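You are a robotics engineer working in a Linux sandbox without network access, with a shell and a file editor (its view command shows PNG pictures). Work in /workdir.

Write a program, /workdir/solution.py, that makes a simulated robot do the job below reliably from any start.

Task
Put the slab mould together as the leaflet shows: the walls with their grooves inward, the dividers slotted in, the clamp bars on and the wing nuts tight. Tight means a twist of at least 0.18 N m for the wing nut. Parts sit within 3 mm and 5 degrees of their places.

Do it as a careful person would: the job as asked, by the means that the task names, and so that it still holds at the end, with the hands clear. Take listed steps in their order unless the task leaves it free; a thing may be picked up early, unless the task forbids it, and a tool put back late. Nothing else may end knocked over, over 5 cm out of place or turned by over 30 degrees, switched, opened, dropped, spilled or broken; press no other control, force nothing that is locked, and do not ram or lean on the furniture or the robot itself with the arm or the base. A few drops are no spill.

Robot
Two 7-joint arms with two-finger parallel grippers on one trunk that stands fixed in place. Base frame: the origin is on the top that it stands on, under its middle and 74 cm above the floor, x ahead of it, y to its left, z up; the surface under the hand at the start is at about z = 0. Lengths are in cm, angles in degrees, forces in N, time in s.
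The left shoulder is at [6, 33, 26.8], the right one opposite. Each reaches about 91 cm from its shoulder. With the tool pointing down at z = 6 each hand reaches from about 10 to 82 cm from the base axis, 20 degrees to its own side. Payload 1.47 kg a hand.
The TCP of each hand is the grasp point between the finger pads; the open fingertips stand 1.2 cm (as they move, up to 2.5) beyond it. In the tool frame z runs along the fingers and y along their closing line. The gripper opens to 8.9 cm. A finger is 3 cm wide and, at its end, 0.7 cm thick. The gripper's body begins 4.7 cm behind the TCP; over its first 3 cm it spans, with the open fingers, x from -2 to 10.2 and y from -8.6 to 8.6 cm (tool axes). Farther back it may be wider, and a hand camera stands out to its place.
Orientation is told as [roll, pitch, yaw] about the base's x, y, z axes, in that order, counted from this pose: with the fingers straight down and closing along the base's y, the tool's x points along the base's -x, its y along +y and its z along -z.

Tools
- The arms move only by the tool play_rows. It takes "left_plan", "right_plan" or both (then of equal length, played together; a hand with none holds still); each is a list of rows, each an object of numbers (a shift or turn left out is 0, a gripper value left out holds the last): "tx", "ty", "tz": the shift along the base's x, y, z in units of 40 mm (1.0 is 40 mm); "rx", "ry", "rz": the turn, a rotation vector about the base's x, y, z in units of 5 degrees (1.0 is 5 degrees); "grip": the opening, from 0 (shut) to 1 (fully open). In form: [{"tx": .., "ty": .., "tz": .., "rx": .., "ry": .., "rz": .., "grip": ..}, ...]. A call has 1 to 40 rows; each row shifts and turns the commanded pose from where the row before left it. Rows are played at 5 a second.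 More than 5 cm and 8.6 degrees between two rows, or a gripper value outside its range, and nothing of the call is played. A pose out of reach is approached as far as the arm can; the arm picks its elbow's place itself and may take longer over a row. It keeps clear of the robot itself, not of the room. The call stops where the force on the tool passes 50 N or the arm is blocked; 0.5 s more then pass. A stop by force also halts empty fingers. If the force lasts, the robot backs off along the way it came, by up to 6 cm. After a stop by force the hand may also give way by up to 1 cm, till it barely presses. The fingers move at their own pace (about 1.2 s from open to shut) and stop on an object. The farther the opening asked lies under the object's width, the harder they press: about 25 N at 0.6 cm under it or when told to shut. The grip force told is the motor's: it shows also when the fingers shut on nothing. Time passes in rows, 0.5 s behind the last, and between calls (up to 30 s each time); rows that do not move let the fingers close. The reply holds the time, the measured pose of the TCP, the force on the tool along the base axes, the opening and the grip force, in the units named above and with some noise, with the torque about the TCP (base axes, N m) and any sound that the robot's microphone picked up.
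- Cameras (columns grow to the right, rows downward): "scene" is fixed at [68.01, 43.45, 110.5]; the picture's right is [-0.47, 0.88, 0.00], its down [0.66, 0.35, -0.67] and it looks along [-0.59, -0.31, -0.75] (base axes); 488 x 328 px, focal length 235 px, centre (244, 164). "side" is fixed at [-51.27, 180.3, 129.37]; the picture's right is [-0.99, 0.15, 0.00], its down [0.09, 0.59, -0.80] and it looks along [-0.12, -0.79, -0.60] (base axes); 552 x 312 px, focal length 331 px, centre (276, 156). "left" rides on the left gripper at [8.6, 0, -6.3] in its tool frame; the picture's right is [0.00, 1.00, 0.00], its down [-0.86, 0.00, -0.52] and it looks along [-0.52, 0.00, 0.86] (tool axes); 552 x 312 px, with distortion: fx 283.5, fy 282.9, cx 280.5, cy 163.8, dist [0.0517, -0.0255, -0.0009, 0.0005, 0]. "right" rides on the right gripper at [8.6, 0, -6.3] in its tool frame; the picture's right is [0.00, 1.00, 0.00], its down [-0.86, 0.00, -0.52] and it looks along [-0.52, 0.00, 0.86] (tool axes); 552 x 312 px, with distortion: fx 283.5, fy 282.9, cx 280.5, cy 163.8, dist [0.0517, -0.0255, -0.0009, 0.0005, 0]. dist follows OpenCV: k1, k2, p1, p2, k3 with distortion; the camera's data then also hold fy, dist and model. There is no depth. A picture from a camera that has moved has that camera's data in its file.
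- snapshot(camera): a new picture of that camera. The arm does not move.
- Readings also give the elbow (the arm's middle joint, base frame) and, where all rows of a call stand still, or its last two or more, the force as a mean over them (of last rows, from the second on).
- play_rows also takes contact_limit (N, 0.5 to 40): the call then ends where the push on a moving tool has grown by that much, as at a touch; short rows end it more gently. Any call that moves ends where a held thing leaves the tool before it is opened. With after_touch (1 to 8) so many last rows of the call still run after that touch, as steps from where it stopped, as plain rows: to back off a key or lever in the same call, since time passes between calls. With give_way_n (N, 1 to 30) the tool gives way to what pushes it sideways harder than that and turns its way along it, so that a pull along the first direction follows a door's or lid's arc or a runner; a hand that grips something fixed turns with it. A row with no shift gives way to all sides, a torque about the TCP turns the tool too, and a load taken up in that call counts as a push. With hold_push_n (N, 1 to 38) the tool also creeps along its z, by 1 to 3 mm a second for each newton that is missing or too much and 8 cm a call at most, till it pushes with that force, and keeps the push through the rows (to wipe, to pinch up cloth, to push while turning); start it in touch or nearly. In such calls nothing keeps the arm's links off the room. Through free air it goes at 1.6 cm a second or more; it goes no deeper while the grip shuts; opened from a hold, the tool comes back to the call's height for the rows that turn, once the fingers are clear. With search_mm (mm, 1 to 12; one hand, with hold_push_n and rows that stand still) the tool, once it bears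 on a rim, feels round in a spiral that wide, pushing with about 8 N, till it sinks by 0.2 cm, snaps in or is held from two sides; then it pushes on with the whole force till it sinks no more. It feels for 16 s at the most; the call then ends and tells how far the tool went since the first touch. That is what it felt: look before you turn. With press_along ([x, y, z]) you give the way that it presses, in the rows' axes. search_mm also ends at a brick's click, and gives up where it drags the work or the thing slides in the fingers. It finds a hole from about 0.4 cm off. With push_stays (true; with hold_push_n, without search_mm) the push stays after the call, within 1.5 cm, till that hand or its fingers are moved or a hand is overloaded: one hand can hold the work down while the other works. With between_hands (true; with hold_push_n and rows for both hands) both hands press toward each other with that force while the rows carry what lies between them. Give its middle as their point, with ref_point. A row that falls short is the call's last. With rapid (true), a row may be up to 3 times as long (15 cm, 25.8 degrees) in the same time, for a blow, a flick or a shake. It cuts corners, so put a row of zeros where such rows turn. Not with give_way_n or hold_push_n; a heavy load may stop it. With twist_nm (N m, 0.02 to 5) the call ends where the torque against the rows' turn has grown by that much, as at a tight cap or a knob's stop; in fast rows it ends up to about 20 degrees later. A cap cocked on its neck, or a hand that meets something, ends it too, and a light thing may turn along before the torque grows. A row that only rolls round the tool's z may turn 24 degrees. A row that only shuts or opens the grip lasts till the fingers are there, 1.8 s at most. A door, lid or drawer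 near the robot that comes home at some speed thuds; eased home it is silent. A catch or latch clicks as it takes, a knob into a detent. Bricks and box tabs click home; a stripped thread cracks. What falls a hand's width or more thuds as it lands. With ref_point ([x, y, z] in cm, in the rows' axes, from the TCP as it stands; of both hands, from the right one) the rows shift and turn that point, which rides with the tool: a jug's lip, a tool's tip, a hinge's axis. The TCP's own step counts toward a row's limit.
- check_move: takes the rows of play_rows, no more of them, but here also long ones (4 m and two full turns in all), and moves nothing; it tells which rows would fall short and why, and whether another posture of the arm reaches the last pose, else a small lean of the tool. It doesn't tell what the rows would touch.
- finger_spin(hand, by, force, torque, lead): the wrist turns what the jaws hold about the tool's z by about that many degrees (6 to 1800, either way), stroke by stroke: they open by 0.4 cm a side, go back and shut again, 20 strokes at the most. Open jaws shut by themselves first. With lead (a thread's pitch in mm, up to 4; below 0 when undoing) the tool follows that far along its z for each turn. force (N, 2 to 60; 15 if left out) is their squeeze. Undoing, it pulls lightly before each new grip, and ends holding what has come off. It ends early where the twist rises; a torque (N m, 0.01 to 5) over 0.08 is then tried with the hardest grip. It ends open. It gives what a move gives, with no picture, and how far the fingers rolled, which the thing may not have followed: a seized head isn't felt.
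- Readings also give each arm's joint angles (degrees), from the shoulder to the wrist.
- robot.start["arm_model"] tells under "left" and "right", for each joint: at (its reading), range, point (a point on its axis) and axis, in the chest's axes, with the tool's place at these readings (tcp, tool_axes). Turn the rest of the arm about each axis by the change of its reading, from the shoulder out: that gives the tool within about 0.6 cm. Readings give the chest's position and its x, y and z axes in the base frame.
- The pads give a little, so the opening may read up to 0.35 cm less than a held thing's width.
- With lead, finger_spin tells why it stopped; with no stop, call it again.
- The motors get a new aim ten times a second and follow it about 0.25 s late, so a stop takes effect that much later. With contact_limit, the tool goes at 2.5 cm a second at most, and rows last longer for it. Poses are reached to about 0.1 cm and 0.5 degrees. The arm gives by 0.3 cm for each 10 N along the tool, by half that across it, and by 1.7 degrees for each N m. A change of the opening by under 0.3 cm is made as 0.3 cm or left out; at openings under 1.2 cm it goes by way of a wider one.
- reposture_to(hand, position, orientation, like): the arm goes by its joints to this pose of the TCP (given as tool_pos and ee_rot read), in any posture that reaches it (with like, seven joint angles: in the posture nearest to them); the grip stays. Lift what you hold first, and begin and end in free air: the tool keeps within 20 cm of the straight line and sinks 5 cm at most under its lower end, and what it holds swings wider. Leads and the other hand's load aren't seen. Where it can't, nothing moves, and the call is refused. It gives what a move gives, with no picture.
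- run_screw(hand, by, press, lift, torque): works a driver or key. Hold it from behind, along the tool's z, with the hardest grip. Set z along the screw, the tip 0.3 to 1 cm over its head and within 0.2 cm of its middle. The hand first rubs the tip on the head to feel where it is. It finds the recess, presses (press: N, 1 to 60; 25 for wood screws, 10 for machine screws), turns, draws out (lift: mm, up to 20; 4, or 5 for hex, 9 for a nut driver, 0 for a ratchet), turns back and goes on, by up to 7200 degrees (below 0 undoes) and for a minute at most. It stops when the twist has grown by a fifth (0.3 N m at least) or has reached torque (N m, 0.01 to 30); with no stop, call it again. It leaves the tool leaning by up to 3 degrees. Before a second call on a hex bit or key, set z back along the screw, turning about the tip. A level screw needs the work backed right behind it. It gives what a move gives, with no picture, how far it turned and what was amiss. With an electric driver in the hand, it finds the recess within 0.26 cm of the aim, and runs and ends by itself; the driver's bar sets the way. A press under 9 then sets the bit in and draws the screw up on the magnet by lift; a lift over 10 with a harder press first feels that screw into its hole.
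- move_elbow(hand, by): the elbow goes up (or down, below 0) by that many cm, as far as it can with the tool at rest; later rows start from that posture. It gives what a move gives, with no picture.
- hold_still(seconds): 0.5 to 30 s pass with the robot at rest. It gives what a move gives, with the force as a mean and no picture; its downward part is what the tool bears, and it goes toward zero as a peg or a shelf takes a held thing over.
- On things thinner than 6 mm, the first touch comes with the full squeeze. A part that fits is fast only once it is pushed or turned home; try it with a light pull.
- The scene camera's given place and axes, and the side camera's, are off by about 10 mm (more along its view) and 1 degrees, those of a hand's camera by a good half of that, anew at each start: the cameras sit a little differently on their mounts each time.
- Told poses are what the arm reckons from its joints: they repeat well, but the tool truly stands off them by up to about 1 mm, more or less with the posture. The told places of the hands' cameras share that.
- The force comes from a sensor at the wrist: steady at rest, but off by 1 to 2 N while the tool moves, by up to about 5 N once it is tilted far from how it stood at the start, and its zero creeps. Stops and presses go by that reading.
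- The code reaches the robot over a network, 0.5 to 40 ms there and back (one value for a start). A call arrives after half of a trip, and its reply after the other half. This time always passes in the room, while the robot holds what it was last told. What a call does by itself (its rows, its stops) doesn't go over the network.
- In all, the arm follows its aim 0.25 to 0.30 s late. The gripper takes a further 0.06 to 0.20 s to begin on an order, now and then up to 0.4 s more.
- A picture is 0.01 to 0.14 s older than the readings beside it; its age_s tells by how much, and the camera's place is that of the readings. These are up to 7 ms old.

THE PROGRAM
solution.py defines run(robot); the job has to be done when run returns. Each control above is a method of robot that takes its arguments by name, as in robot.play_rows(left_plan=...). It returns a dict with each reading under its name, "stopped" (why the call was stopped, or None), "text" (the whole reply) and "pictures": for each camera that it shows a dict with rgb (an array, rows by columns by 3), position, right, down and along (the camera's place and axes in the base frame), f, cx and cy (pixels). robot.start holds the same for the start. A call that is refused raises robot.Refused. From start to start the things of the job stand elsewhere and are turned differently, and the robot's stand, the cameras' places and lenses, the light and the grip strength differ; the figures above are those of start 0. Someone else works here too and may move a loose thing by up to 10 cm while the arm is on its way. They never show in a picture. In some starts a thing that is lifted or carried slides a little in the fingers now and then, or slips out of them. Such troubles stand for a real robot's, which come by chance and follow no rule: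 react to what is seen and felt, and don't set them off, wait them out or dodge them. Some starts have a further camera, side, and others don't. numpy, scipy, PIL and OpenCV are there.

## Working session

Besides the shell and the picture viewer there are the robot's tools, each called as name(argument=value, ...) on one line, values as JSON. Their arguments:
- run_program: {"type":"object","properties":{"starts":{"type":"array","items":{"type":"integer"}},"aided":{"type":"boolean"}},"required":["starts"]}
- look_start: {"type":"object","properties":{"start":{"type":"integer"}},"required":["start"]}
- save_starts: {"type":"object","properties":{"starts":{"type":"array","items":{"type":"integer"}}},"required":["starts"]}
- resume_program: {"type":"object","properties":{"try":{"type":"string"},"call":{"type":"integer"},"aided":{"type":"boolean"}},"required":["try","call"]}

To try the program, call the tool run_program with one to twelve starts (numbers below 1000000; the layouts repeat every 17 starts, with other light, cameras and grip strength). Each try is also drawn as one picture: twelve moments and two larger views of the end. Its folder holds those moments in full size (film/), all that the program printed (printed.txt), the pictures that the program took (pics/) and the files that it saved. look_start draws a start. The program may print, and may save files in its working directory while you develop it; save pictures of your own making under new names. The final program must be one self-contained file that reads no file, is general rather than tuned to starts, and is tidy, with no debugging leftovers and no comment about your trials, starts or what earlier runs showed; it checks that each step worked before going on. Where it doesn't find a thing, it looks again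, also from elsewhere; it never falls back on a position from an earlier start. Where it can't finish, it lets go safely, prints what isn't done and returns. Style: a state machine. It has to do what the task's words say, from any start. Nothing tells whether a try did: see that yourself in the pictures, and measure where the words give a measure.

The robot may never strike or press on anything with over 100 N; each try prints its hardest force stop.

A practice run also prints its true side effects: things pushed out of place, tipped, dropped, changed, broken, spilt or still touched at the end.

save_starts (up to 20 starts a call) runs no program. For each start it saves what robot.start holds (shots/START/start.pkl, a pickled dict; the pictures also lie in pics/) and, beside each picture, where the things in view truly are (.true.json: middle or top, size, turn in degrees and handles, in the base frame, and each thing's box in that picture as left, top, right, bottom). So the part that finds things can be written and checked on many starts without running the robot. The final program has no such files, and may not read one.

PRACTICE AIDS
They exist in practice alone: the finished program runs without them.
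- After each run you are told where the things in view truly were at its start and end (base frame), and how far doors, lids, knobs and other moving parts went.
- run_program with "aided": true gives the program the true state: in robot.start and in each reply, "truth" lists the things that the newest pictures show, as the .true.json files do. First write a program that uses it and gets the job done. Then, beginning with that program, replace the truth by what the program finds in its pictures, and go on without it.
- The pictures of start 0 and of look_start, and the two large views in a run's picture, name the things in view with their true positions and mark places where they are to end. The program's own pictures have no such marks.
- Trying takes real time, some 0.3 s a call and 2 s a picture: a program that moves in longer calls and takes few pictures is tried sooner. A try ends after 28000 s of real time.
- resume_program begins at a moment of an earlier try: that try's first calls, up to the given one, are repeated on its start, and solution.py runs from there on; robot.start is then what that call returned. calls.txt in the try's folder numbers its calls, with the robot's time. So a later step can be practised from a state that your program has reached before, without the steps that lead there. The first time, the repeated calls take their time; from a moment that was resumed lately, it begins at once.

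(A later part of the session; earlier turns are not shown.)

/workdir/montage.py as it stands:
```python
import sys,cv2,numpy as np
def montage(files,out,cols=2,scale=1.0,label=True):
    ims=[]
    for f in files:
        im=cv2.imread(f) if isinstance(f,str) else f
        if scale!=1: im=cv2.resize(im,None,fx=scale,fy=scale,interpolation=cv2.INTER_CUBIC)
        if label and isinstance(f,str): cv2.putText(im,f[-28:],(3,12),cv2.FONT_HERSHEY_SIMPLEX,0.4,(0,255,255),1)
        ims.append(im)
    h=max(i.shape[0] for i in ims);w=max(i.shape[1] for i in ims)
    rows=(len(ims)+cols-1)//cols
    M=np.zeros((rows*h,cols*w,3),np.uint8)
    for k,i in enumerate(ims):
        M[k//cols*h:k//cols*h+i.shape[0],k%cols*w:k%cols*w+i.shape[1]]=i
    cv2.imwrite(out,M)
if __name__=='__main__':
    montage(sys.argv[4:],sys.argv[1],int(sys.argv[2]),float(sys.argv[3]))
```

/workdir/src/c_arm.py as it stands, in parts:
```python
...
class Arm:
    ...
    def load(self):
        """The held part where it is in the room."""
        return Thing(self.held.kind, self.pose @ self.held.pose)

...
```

View /workdir/start0/pics/000_scene.png

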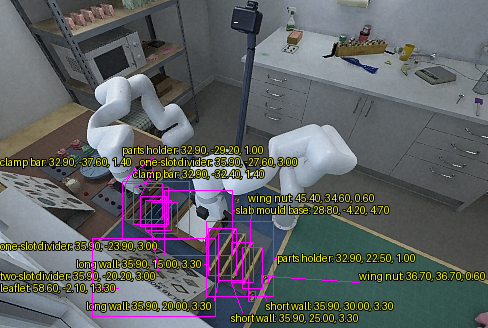

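```bash
cd /workdir && ls; cat off.py layouts.py t13.py; ls runs; cat runs/014_start0/out.txt | cut -c1-220 | head -150
```

```text
an1.py
ba.py
base_lib.py
build.sh
cal1.py
devlog.py
exp1.py
exp2.py
exp3.py
exp4.py
exp5.py
fit_base.py
fit_div.py
fit_walls.py
fitgeo.py
gripfit.py
layouts.py
montage.py
o1.py
o2.py
off.py
out.txt
pics
res.sh
runs
shots
show_truth.py
solution.py
src
start0
t1.py
t10.py
t11.py
t12.py
t13.py
t14.py
t2.py
t3.py
t4.py
t5.py
t6.py
t7.py
t8.py
t9.py
tmp
vlib.py
import sys,json,glob,os,pickle,time
exec(open('/workdir/tmp/lib.py').read())
log=print
from montage import montage
np.set_printoptions(precision=3,suppress=True,linewidth=200)
CAM=Pose([8.64,0,-6.24],np.c_[[0,1,0],[-.8552,0,-.5182],[-.5182,0,.8552]])
def load_view(png,eye,opening=8.87):
    j=json.load(open(png[:-4]+'.json')); j['rgb']=cv2.imread(png)[...,::-1].copy()
    v=View(j,eye,Boxes()); v.robot_boxes=gripper_boxes(opening).placed(v.told@CAM.inv()).grown(.2); v.name=os.path.basename(png); return v
def draw(v,things,k=2,reach=1.5,gamma=.8,others=()):
    im=cv2.resize(((v.rgb[...,::-1]/255.)**gamma*255).astype(np.uint8),None,fx=k,fy=k,interpolation=cv2.INTER_CUBIC)
    c=v.colours()
    for t in things:
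        m=Match(v,c,t,joined(o.boxes for o in list(things)+list(others) if o is not t).grown(.15),reach)
        for p,h in zip(v.project(m.points),m.hits):
            cv2.circle(im,tuple(((p+.5)*k-.5).round().astype(int)),1 if k>2 else 0,(0,255,0) if h else (0,0,255),-1)
    return im
def edge_report(views,thing,others=()):
    """mean outward offset in cm for every straight edge"""
    o=thing.outline; key=np.round(np.c_[o.outward,(o.points*o.outward).sum(1),o.points[:,2]],2); acc={}
    for v in views:
        m=Match(v,v.colours(),thing,joined(x.boxes for x in others if x is not thing).grown(.15),2)
        rate=(m.pull*(o.outward[m.index]@thing.pose.R.T)).sum(1)
        for i,d,r,s in zip(m.index,m.offset,rate,m.strength):
            if s>3: acc.setdefault(tuple(key[i]),[]).append((d/r,d))
    for k,a in sorted(acc.items()):
        a=np.array(a)
        if len(a)>8: print('  n',np.array(k[:2]),'at',k[3],'z',k[4],'N',len(a),'cm %.3f px %.2f mad %.2f'%(np.median(a[:,0]),np.median(a[:,1]),np.median(abs(a[:,1]-np.median(a[:,1])))))
class FakeRobot:
    def __init__(s,start): s.start=start
def load_shots(path,eyes=None):
    D=pickle.load(open(path,'rb')); link=Link(FakeRobot(D['start'])); arms=[Arm(link,h) for h in HANDS]
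    eyes=eyes or {h:Eye() for h in HANDS}; V=[]
    for s in D['shots']:
        link.reading.update(s['reading']); a=arms[HANDS.index(s['hand'])]; o=arms[1-HANDS.index(s['hand'])]
        fingers=finger_boxes(a.opening)
        v=View(s['picture'],eyes[s['hand']],TRUNK+o.boxes+a.pedestal+fingers.placed(a.pose).grown(.15)); v.hand=s['hand']; v.truth=s['reading'].get('truth',[]); v.tag=s.get('tag'); v.tool=a.pose; V.append(v)
    return V,eyes,arms,D
def gray(a,k=1):
    lo,hi=np.percentile(a,[.2,99.9]); im=np.clip((a-lo)/(hi-lo),0,1)*255
    return cv2.resize(cv2.cvtColor(im.astype(np.uint8),cv2.COLOR_GRAY2BGR),None,fx=k,fy=k)
def all_truth(V):
    T=[]
    for v in V:
        for t in v.truth:
            if not any(t['name']==u['name'] and np.allclose(t['centre'],u['centre'],atol=.3) for u in T): T.append(t)
    return T
import base64,zlib,io
def state_of(run,call,link=None):
    S=pickle.load(open(f'runs/{run}/states.pkl','rb'))
    class U(pickle.Unpickler):
        def persistent_load(s,k): return link if k=='link' else None if k=='view' else globals()[k]
    return U(io.BytesIO(zlib.decompress(base64.b64decode(S[call])))).load()[0]
def load_run(run,call):
    job=state_of(run,call); V,eyes,arms,D=load_shots(f'runs/{run}/shots.pkl',{a.hand:a.eye for a in job.arms})
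    for a in job.arms: a.link=arms[0].link
    return V,job
import json,glob,pickle,numpy as np,cv2
def truth(s):
    T=[]
    for f in sorted(glob.glob(f'shots/{s}/pics/*.true.json')):
        j=json.load(open(f)); j=j if isinstance(j,list) else j.get('things',j)
        for t in j:
            if not any(t['name']==u['name'] and t['centre']==u['centre'] for u in T): T.append(t)
    return T
if __name__=='__main__':
    ims=[]
    for s in range(17):
        T=truth(s); st=pickle.load(open(f'shots/{s}/start.pkl','rb'))
        im=np.full((400,600,3),255,np.uint8); k=3.6
        px=lambda p:(int(300-p[1]*k),int(360-p[0]*k))
        for h in('left','right'):
            sh=np.array(st['arm_model'][h]['point'][0])+st['chest position']; cv2.circle(im,px(sh),int(6*k),(200,200,200),-1); cv2.circle(im,px(sh),int(70*k),(200,200,200),1)
            cv2.drawMarker(im,px(st[h+'_tool_pos']),(0,0,0),cv2.MARKER_CROSS,8)
        cv2.circle(im,px((0,0)),int(4*k),(90,90,90),-1)
        for t in T:
            a=np.radians(t['yaw']); R=np.array([[np.cos(a),-np.sin(a)],[np.sin(a),np.cos(a)]]); z=t['size']
            P=np.array([[1,1],[1,-1],[-1,-1],[-1,1]])*np.array(z[:2])/2@R.T+t['centre'][:2]
            col={'wing nut':(0,0,255),'leaflet':(0,160,0),'clamp bar':(0,60,160),'parts holder':(150,150,150)}.get(t['name'],(200,0,0) if 'divider' in t['name'] else (0,150,200))
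            cv2.polylines(im,[np.array([px(p) for p in P])],True,col,2 if t['name']=='wing nut' else 1)
        cv2.putText(im,f"{s} nuts {sum(t['name']=='wing nut' for t in T)}",(5,25),0,0.8,(0,0,0),2); ims.append(im)
    from montage import montage
    montage(ims[:9],'tmp/m1.png',3); montage(ims[9:],'tmp/m2.png',3)
    print(truth(0)[0]); print(sorted({t['name'] for s in range(17) for t in truth(s)}))
    for s in range(17):
        st=pickle.load(open(f'shots/{s}/start.pkl','rb')); print(s,st['chest position'],st['arm_model']['left']['point'][0],st['left_tool_pos'],st['left_ee_rot'],st['right_tool_pos'],st['right_ee_rot'],list(st['pictures']))
exec(open('off.py').read())
C=pickle.load(open('tmp/cal.pkl','rb')); K={k.name:k for k in (LONG_WALL,SHORT_WALL,TWO_SLOT,ONE_SLOT,BAR)}
def data(p):
    V,eyes,arms,D=load_shots(p+'/shots.pkl'); V=[v for v in V if v.tag in('look_around','calibrate','survey','nuts')]
    for h,(e,b) in C[p]['eyes'].items(): eyes[h].error=e; eyes[h].balance=b
    return V,Thing(BASE,Pose(*C[p]['base'])),Pose(*C[p]['leaf']),[Thing(K[n],Pose(a,b)) for n,a,b in C[p]['P']],[t for t in all_truth(V) if t['name']=='wing nut']
if __name__=='__main__':
  ims=[]
  def gold(c):
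    r,g,b=np.moveaxis(c,-1,0); y=np.minimum(r,1.3*g)
    return (y-b)/(np.maximum(r,g)+8)
  for p in C:
    V,base,leaf,P,N=data(p)
    for t in N[:3]:
        c=np.array(t['centre']); L=sorted([v for v in V if v.within(v.project(c),30) and not (v.robot_boxes+joined(x.boxes for x in P)).hide(c[None],v.pose.p)[0]],key=lambda v:np.linalg.norm(c-v.pose.p))
        for v in (L[0],L[2]):
            r=int(283*6/np.linalg.norm(c-v.pose.p)); col=cv2.getRectSubPix(v.colours(.5),(2*r,2*r),tuple(map(float,v.project(c))))
            ims.append(cv2.resize(np.clip(col[...,::-1],0,255).astype(np.uint8),(200,200),interpolation=cv2.INTER_CUBIC))
            ims.append(cv2.resize(cv2.applyColorMap((np.clip(gold(col),0,1)*255).astype(np.uint8),cv2.COLORMAP_JET),(200,200),interpolation=cv2.INTER_NEAREST))
  ims.append(cv2.resize(cv2.applyColorMap((np.linspace(0,.999,10)[None]*0+np.arange(10)[None]*25.5).astype(np.uint8),cv2.COLORMAP_JET),(200,200),interpolation=cv2.INTER_NEAREST))
  montage(ims,'tmp/m1.png',8)
002_start0
003_start0
004_start0
005_start0
006_start0
007_start0
008_start0
009_start0
010_start1
010_start13
011_start1
011_start13
012_start1
012_start13
013_start0
014_start0
== look_around call 0 real 0 clock 0.0 shot 0
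   reposture left [  61.3  -23.4  -22.1  112.9   -8.6   88.9 -139. ]
   reposture left [-22.8 -30.3  39.5 112.2  18.8  91.9 131.1]
   reposture right [  80.2  -31.5  -43.7  110.8  -21.2   92.7 -140.1]
   reposture right [-31.1 -26.6  37.  111.1  15.7  90.6 134.4]
== calibrate call 26 real 24 clock 34.9 shot 10
   reposture right [  9.  -27.4 -26.  114.6 -11.5  90.5  96.4]
   reposture right [-33.6 -32.9 -26.2 117.9 -13.9  92.2  33.9]
   TROUBLE no free way was found for the left hand
   reposture left [ 42.7 -78.7 -31.8 140.4 -37.1 119.8  78.1]
   reposture right [-56.8 -33.4  23.1 125.9  12.2  85.5  48.2]
   reposture right [-10.5 -38.9  31.2 126.6  19.1  88.1 102.2]
calibrate [0.9721009398357138, 0.24284253578732107] [28.776 -4.213 -0.079] -0.8127794629138319 [array([ 0.09 ,  0.191, -0.239,  0.189, -0.006,  0.082]), array([-0.035,  0.161,  0.472, -0.597,  0.299,  0.591])] [array([1.
== survey call 77 real 92 clock 138.7 shot 24
   reposture right [ 35.9 -28.6 -33.7 119.9 -29.   94.4  69.3]
   reposture right [-29.4 -36.8 -32.3 124.8 -20.4  89.1  27.1]
   reposture left [ 13.4 -32.5  15.2 146.4   8.6  65.5  -7.6]
   reposture left [ 30.1 -31.9 -15.6 126.4  -8.2  84.3 -40.6]
   reposture left [-25.3 -32.3 -18.7 126.3 -10.   84.6  -7. ]
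   reposture right [-59.6 -37.5  20.3 129.   12.3  86.7  28.8]
  found long wall 0.78 0.81 [35.93  19.954  0.707] -180.0
  found long wall 0.65 0.80 [35.913 14.982  0.715] -180.0
  found short wall 0.79 0.98 [35.931 29.961  0.706] 179.9
  found short wall 0.74 0.98 [35.923 24.97   0.707] -180.0
  found one-slot divider 0.59 0.97 [ 35.93  -27.68    0.712] 0.1
  found two-slot divider 0.58 0.96 [ 35.788 -20.282   0.703] 0.0
  found one-slot divider 0.57 1.00 [ 35.86  -23.977   0.713] 0.1
  found clamp bar 0.70 0.91 [ 32.944 -32.504   0.707] 0.1
  found clamp bar 0.58 0.95 [ 32.929 -37.69    0.705] 0.1
  eyes [array([ 0.104,  0.21 , -0.215,  0.228, -0.026,  0.101]), array([-0.033,  0.137,  0.48 , -0.626,  0.288,  0.601])] [0.97, 1.0, 1.0, 1.0, 1.0, 0.96, 0.97, 1.0, 1.0, 0.95]
== choose call 114 real 158 clock 225.3 shot 32
  choose long wall 0.48275957472202247 right [ 1.6   -0.     4.825] 0.0 [35.918 14.979  0.7  ] [0.  8.8 2. ] 0
== pick_up call 114 real 159 clock 225.3 shot 32
  before pick q 1.00 n 235 [-0.027  0.033  0.044  0.    -0.     0.027] [0.009 0.002 0.011 0.    0.    0.023]
  gripped 1.19 (array([0.1, 0.1, 0.6]), array([ 0.05, -0.08,  0.03])) (array([ 0.051, -0.016,  0.037]), array([-0.181,  0.056, -0.305]))
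  held free q 0.98 n 81 [ 0.119  0.084  0.05  -0.    -1.077  0.058] [0.009 0.005 0.017 0.    0.257 0.044]
  held tight q 0.78 [ 0.067  0.086  0.    -0.    -0.     0.095]
  lifted 1.19 (array([-0.2, -0.3, -0.5]), array([ 0.06, -0.02,  0.01]))
  held free q 0.96 n 80 [-0.008 -0.02   0.053 -0.    -0.846  0.013] [0.009 0.005 0.016 0.    0.268 0.047]
  held tight q 0.84 [-0.055 -0.017  0.    -0.    -0.     0.017]
== line_up call 127 real 182 clock 260.4 shot 35
  held free q 0.72 n 82 [ 0.062 -0.03   0.067 -0.    -0.583  0.028] [0.013 0.005 0.011 0.    0.335 0.049]
  held tight q 0.64 [ 0.018 -0.027  0.     0.    -0.     0.029]
  mould q 0.99 n 457 [-0.001  0.041  0.042  0.027 -0.054  0.032] [0.004 0.005 0.007 0.049 0.032 0.029]
   singles [('base', 0.99, 457, [-0.0, 0.0, 0.002])]
  line up 0 (array([ 0.004,  0.033, -8.537]), array([ 0.299, -0.06 , -0.231]))
  held free q 0.88 n 80 [ 0.06   0.032  0.045 -0.    -1.413  0.02 ] [0.01  0.005 0.016 0.    0.272 0.048]
  held tight q 0.74 [-0.004  0.02   0.    -0.    -0.     0.156]
  mould q 0.99 n 102 [ 0.018 -0.046  0.043 -0.005  0.001 -0.02 ] [0.006 0.006 0.012 0.069 0.066 0.047]
   singles [('base', 1.0, 101, [-0.0, -0.0, -0.002])]
  line up 1 (array([ 0.011, -0.013, -0.016]), array([ 0.199, -0.06 , -0.208]))
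  held free q 0.88 n 81 [ 0.105  0.012  0.028 -0.    -1.282 -0.075] [0.01  0.005 0.017 0.    0.28  0.047]
  held tight q 0.84 [ 0.05   0.002  0.    -0.    -0.     0.037]
  mould q 1.00 n 83 [-0.042  0.007  0.021  0.002 -0.006 -0.017] [0.007 0.006 0.013 0.07  0.068 0.06 ]
   singles [('base', 1.0, 83, [-0.0, -0.0, -0.004])]
  line up 2 (array([ 0.033,  0.016, -0.008]), array([-0.199,  0.048, -0.067]))
== seat call 162 real 230 clock 303.5 shot 38
   entered -0.5624092842313555
  peck [-0.011  0.046  1.319] [-0.021  0.023  0.019] 0.07 True F [0.299 0.104 1.5  ] [0.297 0.204 1.   ] T [ 0.027  0.19  -0.04 ] [ 0.   -0.01 -0.01]
== let_go call 166 real 240 clock 311.4 shot 38
  held free q 0.93 n 81 [ 0.036 -0.016  0.055 -0.    -1.075 -0.095] [0.01  0.005 0.013 0.    0.251 0.046]
  held tight q 0.79 [-0.019 -0.024  0.    -0.    -0.     0.014]
  outward (array([-0.4, -0.3,  0.6]), array([0.08, 0.09, 0.06])) (array([-0.036, -0.008, -0.008]), array([ 0.101,  0.042, -0.08 ]))
  mould q 0.92 n 756 [ 0.021  0.01   0.033  0.059 -0.026 -0.109] [0.004 0.003 0.006 0.022 0.03  0.019]
   singles [('base', 0.9, 527, [-0.002, 0.001, 0.126]), ('long ', 0.96, 233, [-0.015, 0.004, -0.121])]
     long wall [ 0.035 -0.007  0.   ] -0.25
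== choose call 173 real 246 clock 318.4 shot 40
  choose long wall 1.2851500868487176 left [-1.6    0.     4.825] 0.0 [35.928 19.974  0.697] [ 0.  -8.8  2. ] 0
== pick_up call 173 real 246 clock 318.4 shot 40
   reposture right [-25.6 -30.  -27.4 122.9 -13.2  84.6  -5.1]
   reposture left [-23.3 -30.9  29.  123.1  14.2  84.7   6.6]
  before pick q 1.00 n 242 [ 0.008  0.004  0.033 -0.    -0.    -0.017] [0.009 0.002 0.011 0.    0.    0.02 ]
  gripped 1.19 (array([ 0.1, -0.6,  0.5]), array([ 0.09, -0.02,  0.  ])) (array([ 0.025, -0.028, -0.123]), array([ 0.179,  0.244, -0.027]))
  held free q 0.91 n 92 [ 0.005 -0.012 -0.04  -0.     1.823 -0.221] [0.006 0.005 0.015 0.    0.306 0.049]
  held tight q 0.84 [ 0.017 -0.01   0.    -0.     0.    -0.212]
  lifted 1.19 (array([ 0.1, -0.6, -0.9]), array([ 0.1 , -0.01,  0.01]))
  held free q 0.91 n 92 [-0.009 -0.005 -0.015 -0.     1.125 -0.06 ] [0.005 0.005 0.02  0.    0.333 0.049]
  held tight q 0.88 [-0.001 -0.008  0.    -0.     0.    -0.094]
== line_up call 193 real 270 clock 357.9 shot 43
  held free q 0.71 n 95 [ 0.062 -0.047  0.068 -0.    -1.252 -0.07 ] [0.008 0.006 0.015 0.    0.498 0.054]
  held tight q 0.70 [ 0.061 -0.047  0.    -0.     0.    -0.043]
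  mould q 1.00 n 364 [-0.002 -0.019  0.033  0.039  0.006 -0.054] [0.005 0.005 0.008 0.057 0.04  0.036]
   singles [('base', 1.0, 224, [-0.002, 0.004, 0.028]), ('long ', 1.0, 139, [-0.022, 0.006, 0.055])]
  line up 0 (array([-0.035,  0.005, -8.506]), array([-0.1  ,  0.044, -0.093]))
  held free q 0.90 n 96 [-0.015  0.025 -0.26  -0.     3.206 -0.019] [0.006 0.005 0.017 0.    0.32  0.047]
  held tight q 0.77 [-0.069  0.021 -0.    -0.    -0.    -0.07 ]
  mould q 0.92 n 106 [-0.038  0.006  0.042 -0.002  0.     0.099] [0.008 0.009 0.016 0.067 0.068 0.055]
   singles [('base', 0.95, 106, [0.0, 0.001, 0.005]), ('long ', 0.0, 0, [0.0, 0.0, 0.0])]
  line up 1 (array([ 0.022, -0.023,  0.044]), array([-0.   , -0.056,  0.182]))
  held free q 0.88 n 96 [ 0.041 -0.027 -0.271 -0.     3.165  0.038] [0.006 0.005 0.017 0.    0.331 0.048]
  held tight q 0.77 [-0.016 -0.032 -0.    -0.    -0.    -0.018]
  mould q 0.97 n 107 [-0.013 -0.025  0.039  0.003  0.004 -0.002] [0.008 0.009 0.016 0.067 0.068 0.058]
   singles [('base', 0.97, 107, [0.0, -0.0, -0.002]), ('long ', 0.0, 0, [0.0, 0.0, 0.0])]
  line up 2 (array([ 0.024,  0.004, -0.01 ]), array([-0.   , -0.056, -0.004]))
== seat call 216 real 300 clock 390.7 shot 46
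   blocked -0.2404608176637577
  peck [-0.009 -0.034  1.298] [-0.039 -0.037  0.568] -0.1 True F [ 0.301 -0.096 -0.1  ] [0.2   0.003 0.3  ] T [-0.02  0.03 -0.02] [-0.02  0.02 -0.01]
   entered -0.34046081766375824
  peck [ 0.09  -0.02   0.781] [ 0.048 -0.036  0.283] -0.1 True F [-0.194 -0.503  0.7  ] [-0.101  0.099  2.2  ] T [-0.03 -0.03 -0.06] [ 0.003 -0.21   0.01 ]
   blocked -0.35046081766375803
  peck [-0.021  0.038  0.561] [-0.068  0.045  0.585] 0.0 True F [ 0.318 -1.396 -0.2  ] [ 0.131 -2.399  0.7  ] T [-0.02  0.03 -0.12] [-0.139 -0.102 -0.24 ]
   entered -0.3804608176637583
  peck [-0.011 -0.018  0.813] [-0.003 -0.051  0.236] -0.1 True F [0.099 0.101 1.   ] [0.196 0.303 0.8  ] T [-0.01 -0.03 -0.03] [-0.01 -0.02 -0.02]
== let_go call 247 real 340 clock 431.9 shot 46
  held free q 0.90 n 94 [ 0.036  0.037 -0.3   -0.     2.552  0.106] [0.005 0.005 0.011 0.    0.315 0.047]
  held tight q 0.74 [-0.044  0.033 -0.     0.    -0.     0.057]
  outward (array([ 0. , -0.1,  0.5]), array([ 0.14, -0.13,  0.01])) (array([ 0.047,  0.051, -0.23 ]), array([-0.298,  0.246,  0.04 ]))
  mould q 0.93 n 700 [0.012 0.011 0.052 0.025 0.031 0.12 ] [0.005 0.003 0.006 0.026 0.034 0.018]
   singles [('base', 0.85, 323, [-0.002, 0.004, -0.147]), ('long ', 1.0, 133, [-0.012, -0.005, -0.093]), ('long ', 1.0, 238, [0.0, 0.005, 0.11])]
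     long wall [ 0.057 -0.018  0.   ] -0.17
     long wall [0.026 0.    0.   ] 0.26
== choose call 254 real 347 clock 439.7 shot 48
  choose short wall 0.916418189462283 right [ 1.5   -0.     4.825] 0.0 [35.922 24.977  0.701] [9. 0. 2.] 0
== pick_up call 254 real 348 clock 439.7 shot 48
   reposture left [-15.4 -23.2 -27.  118.4 -10.3  83.2 -17.2]
   reposture right [ 12.5  25.9  46.6  71.8 -18.8  89.9 -90.4]
  before pick q 1.00 n 185 [-0.033  0.043  0.024  0.    -0.     0.087] [0.005 0.003 0.01  0.    0.    0.03 ]
  gripped 1.19 (array([-0.6,  0. ,  1.2]), array([ 0.04, -0.09,  0.04])) (array([ 0.016, -0.005, -0.022]), array([-0.236, -0.205, -0.04 ]))
  held free q 1.00 n 60 [0.045 0.069 0.208 0.    0.79  0.007] [0.01  0.006 0.064 0.    0.734 0.072]
  held tight q 0.87 [ 0.024  0.057  0.     0.    -0.     0.145]
  lifted 1.19 (array([-0.6, -0.5,  0.3]), array([ 0.09, -0.07,  0.01]))
  held free q 1.00 n 60 [ 0.013  0.02   0.197 -0.     1.372 -0.079] [0.01  0.007 0.067 0.    0.784 0.076]
  held tight q 0.97 [ 0.009  0.014  0.     0.    -0.    -0.017]
== line_up call 276 real 380 clock 487.9 shot 51
   TROUBLE the right hand did not arrive: stopped in row 9 (right hand): the held thing left the tool; the commanded pose is now the measured one
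     from [  57.2   40.5    9.7   76.8   -7.3   63.4 -112.2] goal [37.857 -2.86  16.703] [ 43.336  -1.716   0.    129.571   0.196  51.987 -45.758]
     at right [35.63 14.97 16.73] [  0.4   0.1 -32.4] [ 53.3  20.8   5.7 100.2  -2.3  58.7 -87.8] F [-0.9 -0.1  1. ] T [ 0.02 -0.13  0.01] w 0.0 20.2
       [14.68, -20.4, 52.3] | right joints allow a turn about the tool's z of: [300.0, -90.0] | chest position: [0.01, 0.0, 26.81] | chest axes: [[1.0, 0.0, 0.0], [0.0, 1.0, 0.0], [0.0, 0.0, 1.0]] | heard: thud | stopped
```

```bash
cd /workdir && cat exp2.py | cut -c1-240; ls runs/009_start0; cut -c1-260 runs/009_start0/out.txt 2>/dev/null | tail -60 || true
```

```text
def run(robot):
    np.set_printoptions(precision=2,suppress=True,linewidth=200)
    link=Link(robot)
    import pickle
    s0=pickle.load(open('/workdir/shots/0/start.pkl','rb')) if 'arm_model' not in robot.start else None
    print(list(robot.start.keys()))
    L,R=Arm(link,'left'),Arm(link,'right')
    out=open('out.txt','w')
    link.call('hold_still',seconds=0.5)
    def st(tag,a):
        print(tag,a.hand,a.pose.p,a.read('ee_rot'),a.read('joint angles'),'F',a.read('contact_force'),'T',a.read('wrist_torque'),'w',a.opening,a.read('grasp_force'),file=out,flush=True)
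    def snap(c):
        r=link.call('snapshot',camera=c); print('  snap',c,[{k:v for k,v in t.items() if k not in('box','name')} for t in r['truth'] if t['name']=='wing nut' and t['centre'][2]>2],file=out,flush=True)
    def txt(): print('   ',link.reading['text'][:700].replace('\n',' | '),file=out,flush=True)
    P=Pose([25.03,-1.99,20],tool_axes(-150))
    R.line(P.at_height(6.6)); R.set_opening(0); st('grip',R)
    R.line(P); snap('right')
    S=Pose([37.59,-15.34,20],tool_axes(-60))
    R.reposture(S); st('over',R)
    R.line(S.at_height(9.4+4.1+0.4)); R.settle(S.at_height(9.4+4.1+0.4)); st('hover',R); snap('right')
    print(R.feel([0,0,-1.5],3),file=out); st('touch',R); txt(); snap('right')
    r=R.play([row(turn=[0,0,-15])]*12,hold_push_n=5); st('turn',R); txt(); snap('right')
    for k in range(4):
        z=R.pose.p[2]
        R.set_opening(1.5); R.line(R.pose.raised(2)); snap('right'); R.play([row(turn=[0,0,22.5])]*8+[row()]); R.feel([0,0,-2],3);st('down',R); R.set_opening(0); st('grip',R)
        r=R.play([row([0,0,-.05/12],turn=[0,0,-15])]*12,twist_nm=0.3); st('turn',R); txt(); snap('right')
    r=link.call('finger_spin',hand='right',by=360,force=15,torque=0.3,lead=1.0); st('spin',R); txt(); snap('right')
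calls.txt
film
film.png
out.txt
pics
printed.txt
solution.py
grip right [25.06 -2.05  6.57] [   0.     0.  -150.2] [-19.4 -10.4  80.  149.8  18.9  33.4  14.7] F [-0.1  0.   0. ] T [ 0.   -0.01  0.  ] w 0.37 22.7
  snap right [{'centre': [25.0, -2.0, 17.2], 'size': [3.5, 1.7, 2.1], 'yaw': 30.0, 'tilt': 1, 'foot_top_z': [16.1, 18.2]}]
over right [ 37.56 -15.36  20.  ] [  0.    0.  -59.9] [ 28.8 -19.    0.4 140.9   0.1  58.1 -91.1] F [ 0.  -0.3  0.2] T [ 0.04 -0.03  0.  ] w 0.37 22.4
hover right [ 37.58 -15.32  13.9 ] [  0.   0. -60.] [ 28.7 -13.2   0.6 146.7   0.2  46.6 -90.9] F [ 0.1 -0.3 -0.4] T [0.04 0.   0.01] w 0.37 23.1
  snap right [{'centre': [37.6, -15.4, 11.0], 'size': [3.5, 1.7, 2.1], 'yaw': 120.0, 'tilt': 1, 'foot_top_z': [9.9, 12.1]}]
True
touch right [ 37.6  -15.31  12.74] [  0.   0. -60.] [ 28.7 -11.7   0.6 147.5   0.2  44.3 -91. ] F [-0.3  0.3  0.2] T [ 0.06 -0.01  0.  ] w 0.37 22.9
    clock: 75.8 | left_tool_pos: [35.03, 40.01, 30.03] | left_ee_rot: [0.0, 0.0, 120.0] | left_contact_force: [0.1, -0.7, 0.4] | left_wrist_torque: [0.11, 0.01, -0.01] | left_gripper_width: 5.03 | left_grasp_force: 0.1 | left_joint angles: [-1.0, -36.3, -9.4, 
  snap right [{'centre': [37.6, -15.3, 9.8], 'size': [3.5, 1.7, 2.1], 'yaw': 120.0, 'tilt': 0, 'foot_top_z': [8.8, 10.9]}]
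turn right [ 37.63 -15.36  12.69] [ -0.1   0.  120.1] [  9.1 -12.4  20.1 147.5   6.1  44.3  84.3] F [-2.3 -1.5  5.6] T [-0.01  0.04  0.04] w 0.37 22.9
    clock: 78.8 | left_tool_pos: [35.03, 40.01, 30.03] | left_ee_rot: [0.0, 0.0, 120.0] | left_contact_force: [-0.1, -0.4, 0.6] | left_wrist_torque: [0.08, -0.01, -0.01] | left_gripper_width: 5.03 | left_grasp_force: 0.1 | left_joint angles: [-1.0, -36.3, -9.4
  snap right [{'centre': [37.6, -15.3, 9.8], 'size': [3.5, 1.7, 2.1], 'yaw': -60.0, 'tilt': 0, 'foot_top_z': [8.7, 10.8]}]
  snap right [{'centre': [37.6, -15.3, 9.8], 'size': [3.5, 1.7, 2.1], 'yaw': -60.0, 'tilt': 0, 'foot_top_z': [8.7, 10.8]}]
down right [ 37.61 -15.34  12.53] [  0.1   0.  -59.8] [ 30.5 -11.6  -1.4 147.7  -0.4  43.7 -90.7] F [0.1 0.1 0. ] T [-0.02  0.01  0.  ] w 1.5 0.1
grip right [ 37.62 -15.33  12.53] [  0.1   0.  -59.8] [ 30.5 -11.6  -1.3 147.7  -0.4  43.7 -90.7] F [0.4 0.1 0.1] T [ 0.03 -0.01 -0.01] w 0.37 22.8
turn right [ 37.62 -15.34  12.48] [ -0.1  -0.1 120.1] [ 10.8 -12.1  18.5 147.7   5.6  43.8  84.8] F [0.6 0.3 0.1] T [ 0.03 -0.03  0.  ] w 0.37 22.9
    clock: 92.7 | left_tool_pos: [35.04, 40.01, 30.03] | left_ee_rot: [0.0, 0.0, 120.0] | left_contact_force: [-0.1, -0.5, 0.3] | left_wrist_torque: [0.09, -0.03, 0.0] | left_gripper_width: 5.03 | left_grasp_force: 0.1 | left_joint angles: [-1.0, -36.3, -9.4, 
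  snap right [{'centre': [37.6, -15.3, 9.7], 'size': [3.5, 1.7, 2.1], 'yaw': 120.0, 'tilt': 0, 'foot_top_z': [8.7, 10.8]}]
  snap right [{'centre': [37.6, -15.4, 9.7], 'size': [3.5, 1.7, 2.1], 'yaw': 120.0, 'tilt': 0, 'foot_top_z': [8.7, 10.8]}]
down right [ 37.65 -15.36  12.59] [  0.1   0.  -59.9] [ 31.8 -11.6  -2.6 147.7  -0.8  43.8 -90.3] F [-0.1 -0.5 -0.4] T [ 0.08 -0.02  0.  ] w 1.5 0.1
grip right [ 37.62 -15.38  12.57] [  0.1   0.  -59.9] [ 31.8 -11.6  -2.6 147.7  -0.8  43.8 -90.3] F [-1.2 -0.7 -0.1] T [-0.01  0.    0.01] w 0.37 22.3
turn right [ 37.57 -15.4   12.51] [  0.   -0.1 120.2] [ 11.8 -12.2  17.5 147.8   5.4  43.9  84.8] F [ 0.4 -0.2  0.3] T [ 0.03 -0.02 -0.02] w 0.37 22.9
    clock: 107.5 | left_tool_pos: [35.04, 40.0, 30.02] | left_ee_rot: [0.0, 0.0, 120.0] | left_contact_force: [-0.1, -0.6, 0.3] | left_wrist_torque: [0.11, -0.01, -0.01] | left_gripper_width: 5.03 | left_grasp_force: 0.0 | left_joint angles: [-1.0, -36.3, -9.4
  snap right [{'centre': [37.6, -15.4, 9.7], 'size': [3.5, 1.7, 2.1], 'yaw': -60.0, 'tilt': 0, 'foot_top_z': [8.6, 10.7]}]
  snap right [{'centre': [37.6, -15.4, 9.7], 'size': [3.5, 1.7, 2.1], 'yaw': -60.0, 'tilt': 0, 'foot_top_z': [8.6, 10.7]}]
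down right [ 37.65 -15.38  12.6 ] [  0.1  -0.1 -60. ] [ 35.4 -11.7  -6.3 147.7  -1.9  43.9 -89.3] F [-0.4 -0.2  0.1] T [ 0.03 -0.06 -0.01] w 1.5 0.0
grip right [ 37.6  -15.42  12.57] [  0.   -0.1 -60.1] [ 35.4 -11.7  -6.3 147.7  -1.9  44.  -89.3] F [-2.4 -1.5  0.1] T [ 0.    0.   -0.03] w 0.37 22.2
turn right [ 37.59 -15.36  12.51] [  0.3  -0.2 119.8] [ 15.2 -11.7  14.  147.4   4.2  44.3  86.1] F [-3.3 -2.3  0.3] T [ 0.01 -0.05  0.02] w 0.37 22.7
    clock: 121.2 | left_tool_pos: [35.03, 40.01, 30.03] | left_ee_rot: [0.0, 0.0, 120.0] | left_contact_force: [0.0, -0.5, 0.3] | left_wrist_torque: [0.08, -0.01, -0.01] | left_gripper_width: 5.03 | left_grasp_force: 0.1 | left_joint angles: [-1.0, -36.3, -9.4
  snap right [{'centre': [37.6, -15.4, 9.6], 'size': [3.5, 1.7, 2.1], 'yaw': 120.0, 'tilt': 0, 'foot_top_z': [8.6, 10.7]}]
  snap right [{'centre': [37.6, -15.4, 9.6], 'size': [3.5, 1.7, 2.1], 'yaw': 120.0, 'tilt': 0, 'foot_top_z': [8.6, 10.7]}]
down right [ 37.64 -15.3   12.67] [  0.2  -0.1 -60.2] [ 38.4 -11.9  -9.2 147.7  -2.9  43.9 -88.4] F [-0.7 -0.2  0.2] T [ 0.04 -0.11  0.  ] w 1.5 0.0
grip right [ 37.57 -15.33  12.62] [  0.1  -0.1 -60.2] [ 38.4 -11.9  -9.2 147.7  -2.9  44.  -88.4] F [-2.8 -1.2 -0.1] T [-0.04 -0.04  0.01] w 0.37 22.5
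turn right [ 37.6  -15.41  12.59] [ -0.1   0.  120. ] [ 17.7 -12.   11.5 147.8   3.5  43.8  86.4] F [ 0.8 -2.2  0.3] T [ 0.02 -0.11  0.04] w 0.37 22.2
    clock: 134.0 | left_tool_pos: [35.04, 40.0, 30.03] | left_ee_rot: [0.0, 0.0, 120.0] | left_contact_force: [-0.2, -0.5, 0.3] | left_wrist_torque: [0.1, -0.04, 0.0] | left_gripper_width: 5.03 | left_grasp_force: 0.0 | left_joint angles: [-1.0, -36.3, -9.4, 1
  snap right [{'centre': [37.6, -15.4, 9.6], 'size': [3.5, 1.7, 2.1], 'yaw': -60.0, 'tilt': 0, 'foot_top_z': [8.5, 10.6]}]
spin right [ 37.59 -15.38  12.57] [  0.   -0.1 120.1] [ 12.9 -12.1  16.3 147.7   5.1  44.   85.1] F [-0.5 -0.3  0.1] T [ 0.05 -0.07  0.01] w 1.29 0.1
    clock: 168.4 | left_tool_pos: [35.03, 40.01, 30.03] | left_ee_rot: [0.0, 0.0, 120.0] | left_contact_force: [-0.2, -0.4, 0.3] | left_mean force: [-0.25, -0.37, 0.27] | left_wrist_torque: [0.07, -0.04, 0.0] | left_gripper_width: 5.03 | left_grasp_force: 0.0 
  snap right [{'centre': [37.6, -15.4, 9.6], 'size': [3.5, 1.7, 2.1], 'yaw': -60.0, 'tilt': 0, 'foot_top_z': [8.5, 10.6]}]
```

```bash
cd /workdir && cat > tmp/v1.py <<'E'
import pickle,cv2,sys
sys.path.insert(0,'.')
from montage import montage
D=pickle.load(open('runs/014_start0/shots.pkl','rb'))
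ims=[s['picture']['rgb'][...,::-1].copy() for s in D['shots'] if s['tag']=='survey']
montage([cv2.resize(i,None,fx=1.5,fy=1.5,interpolation=cv2.INTER_CUBIC) for i in ims[4:8]],'tmp/m1.png',2)
E
python tmp/v1.py
```

```text
(no output)
```

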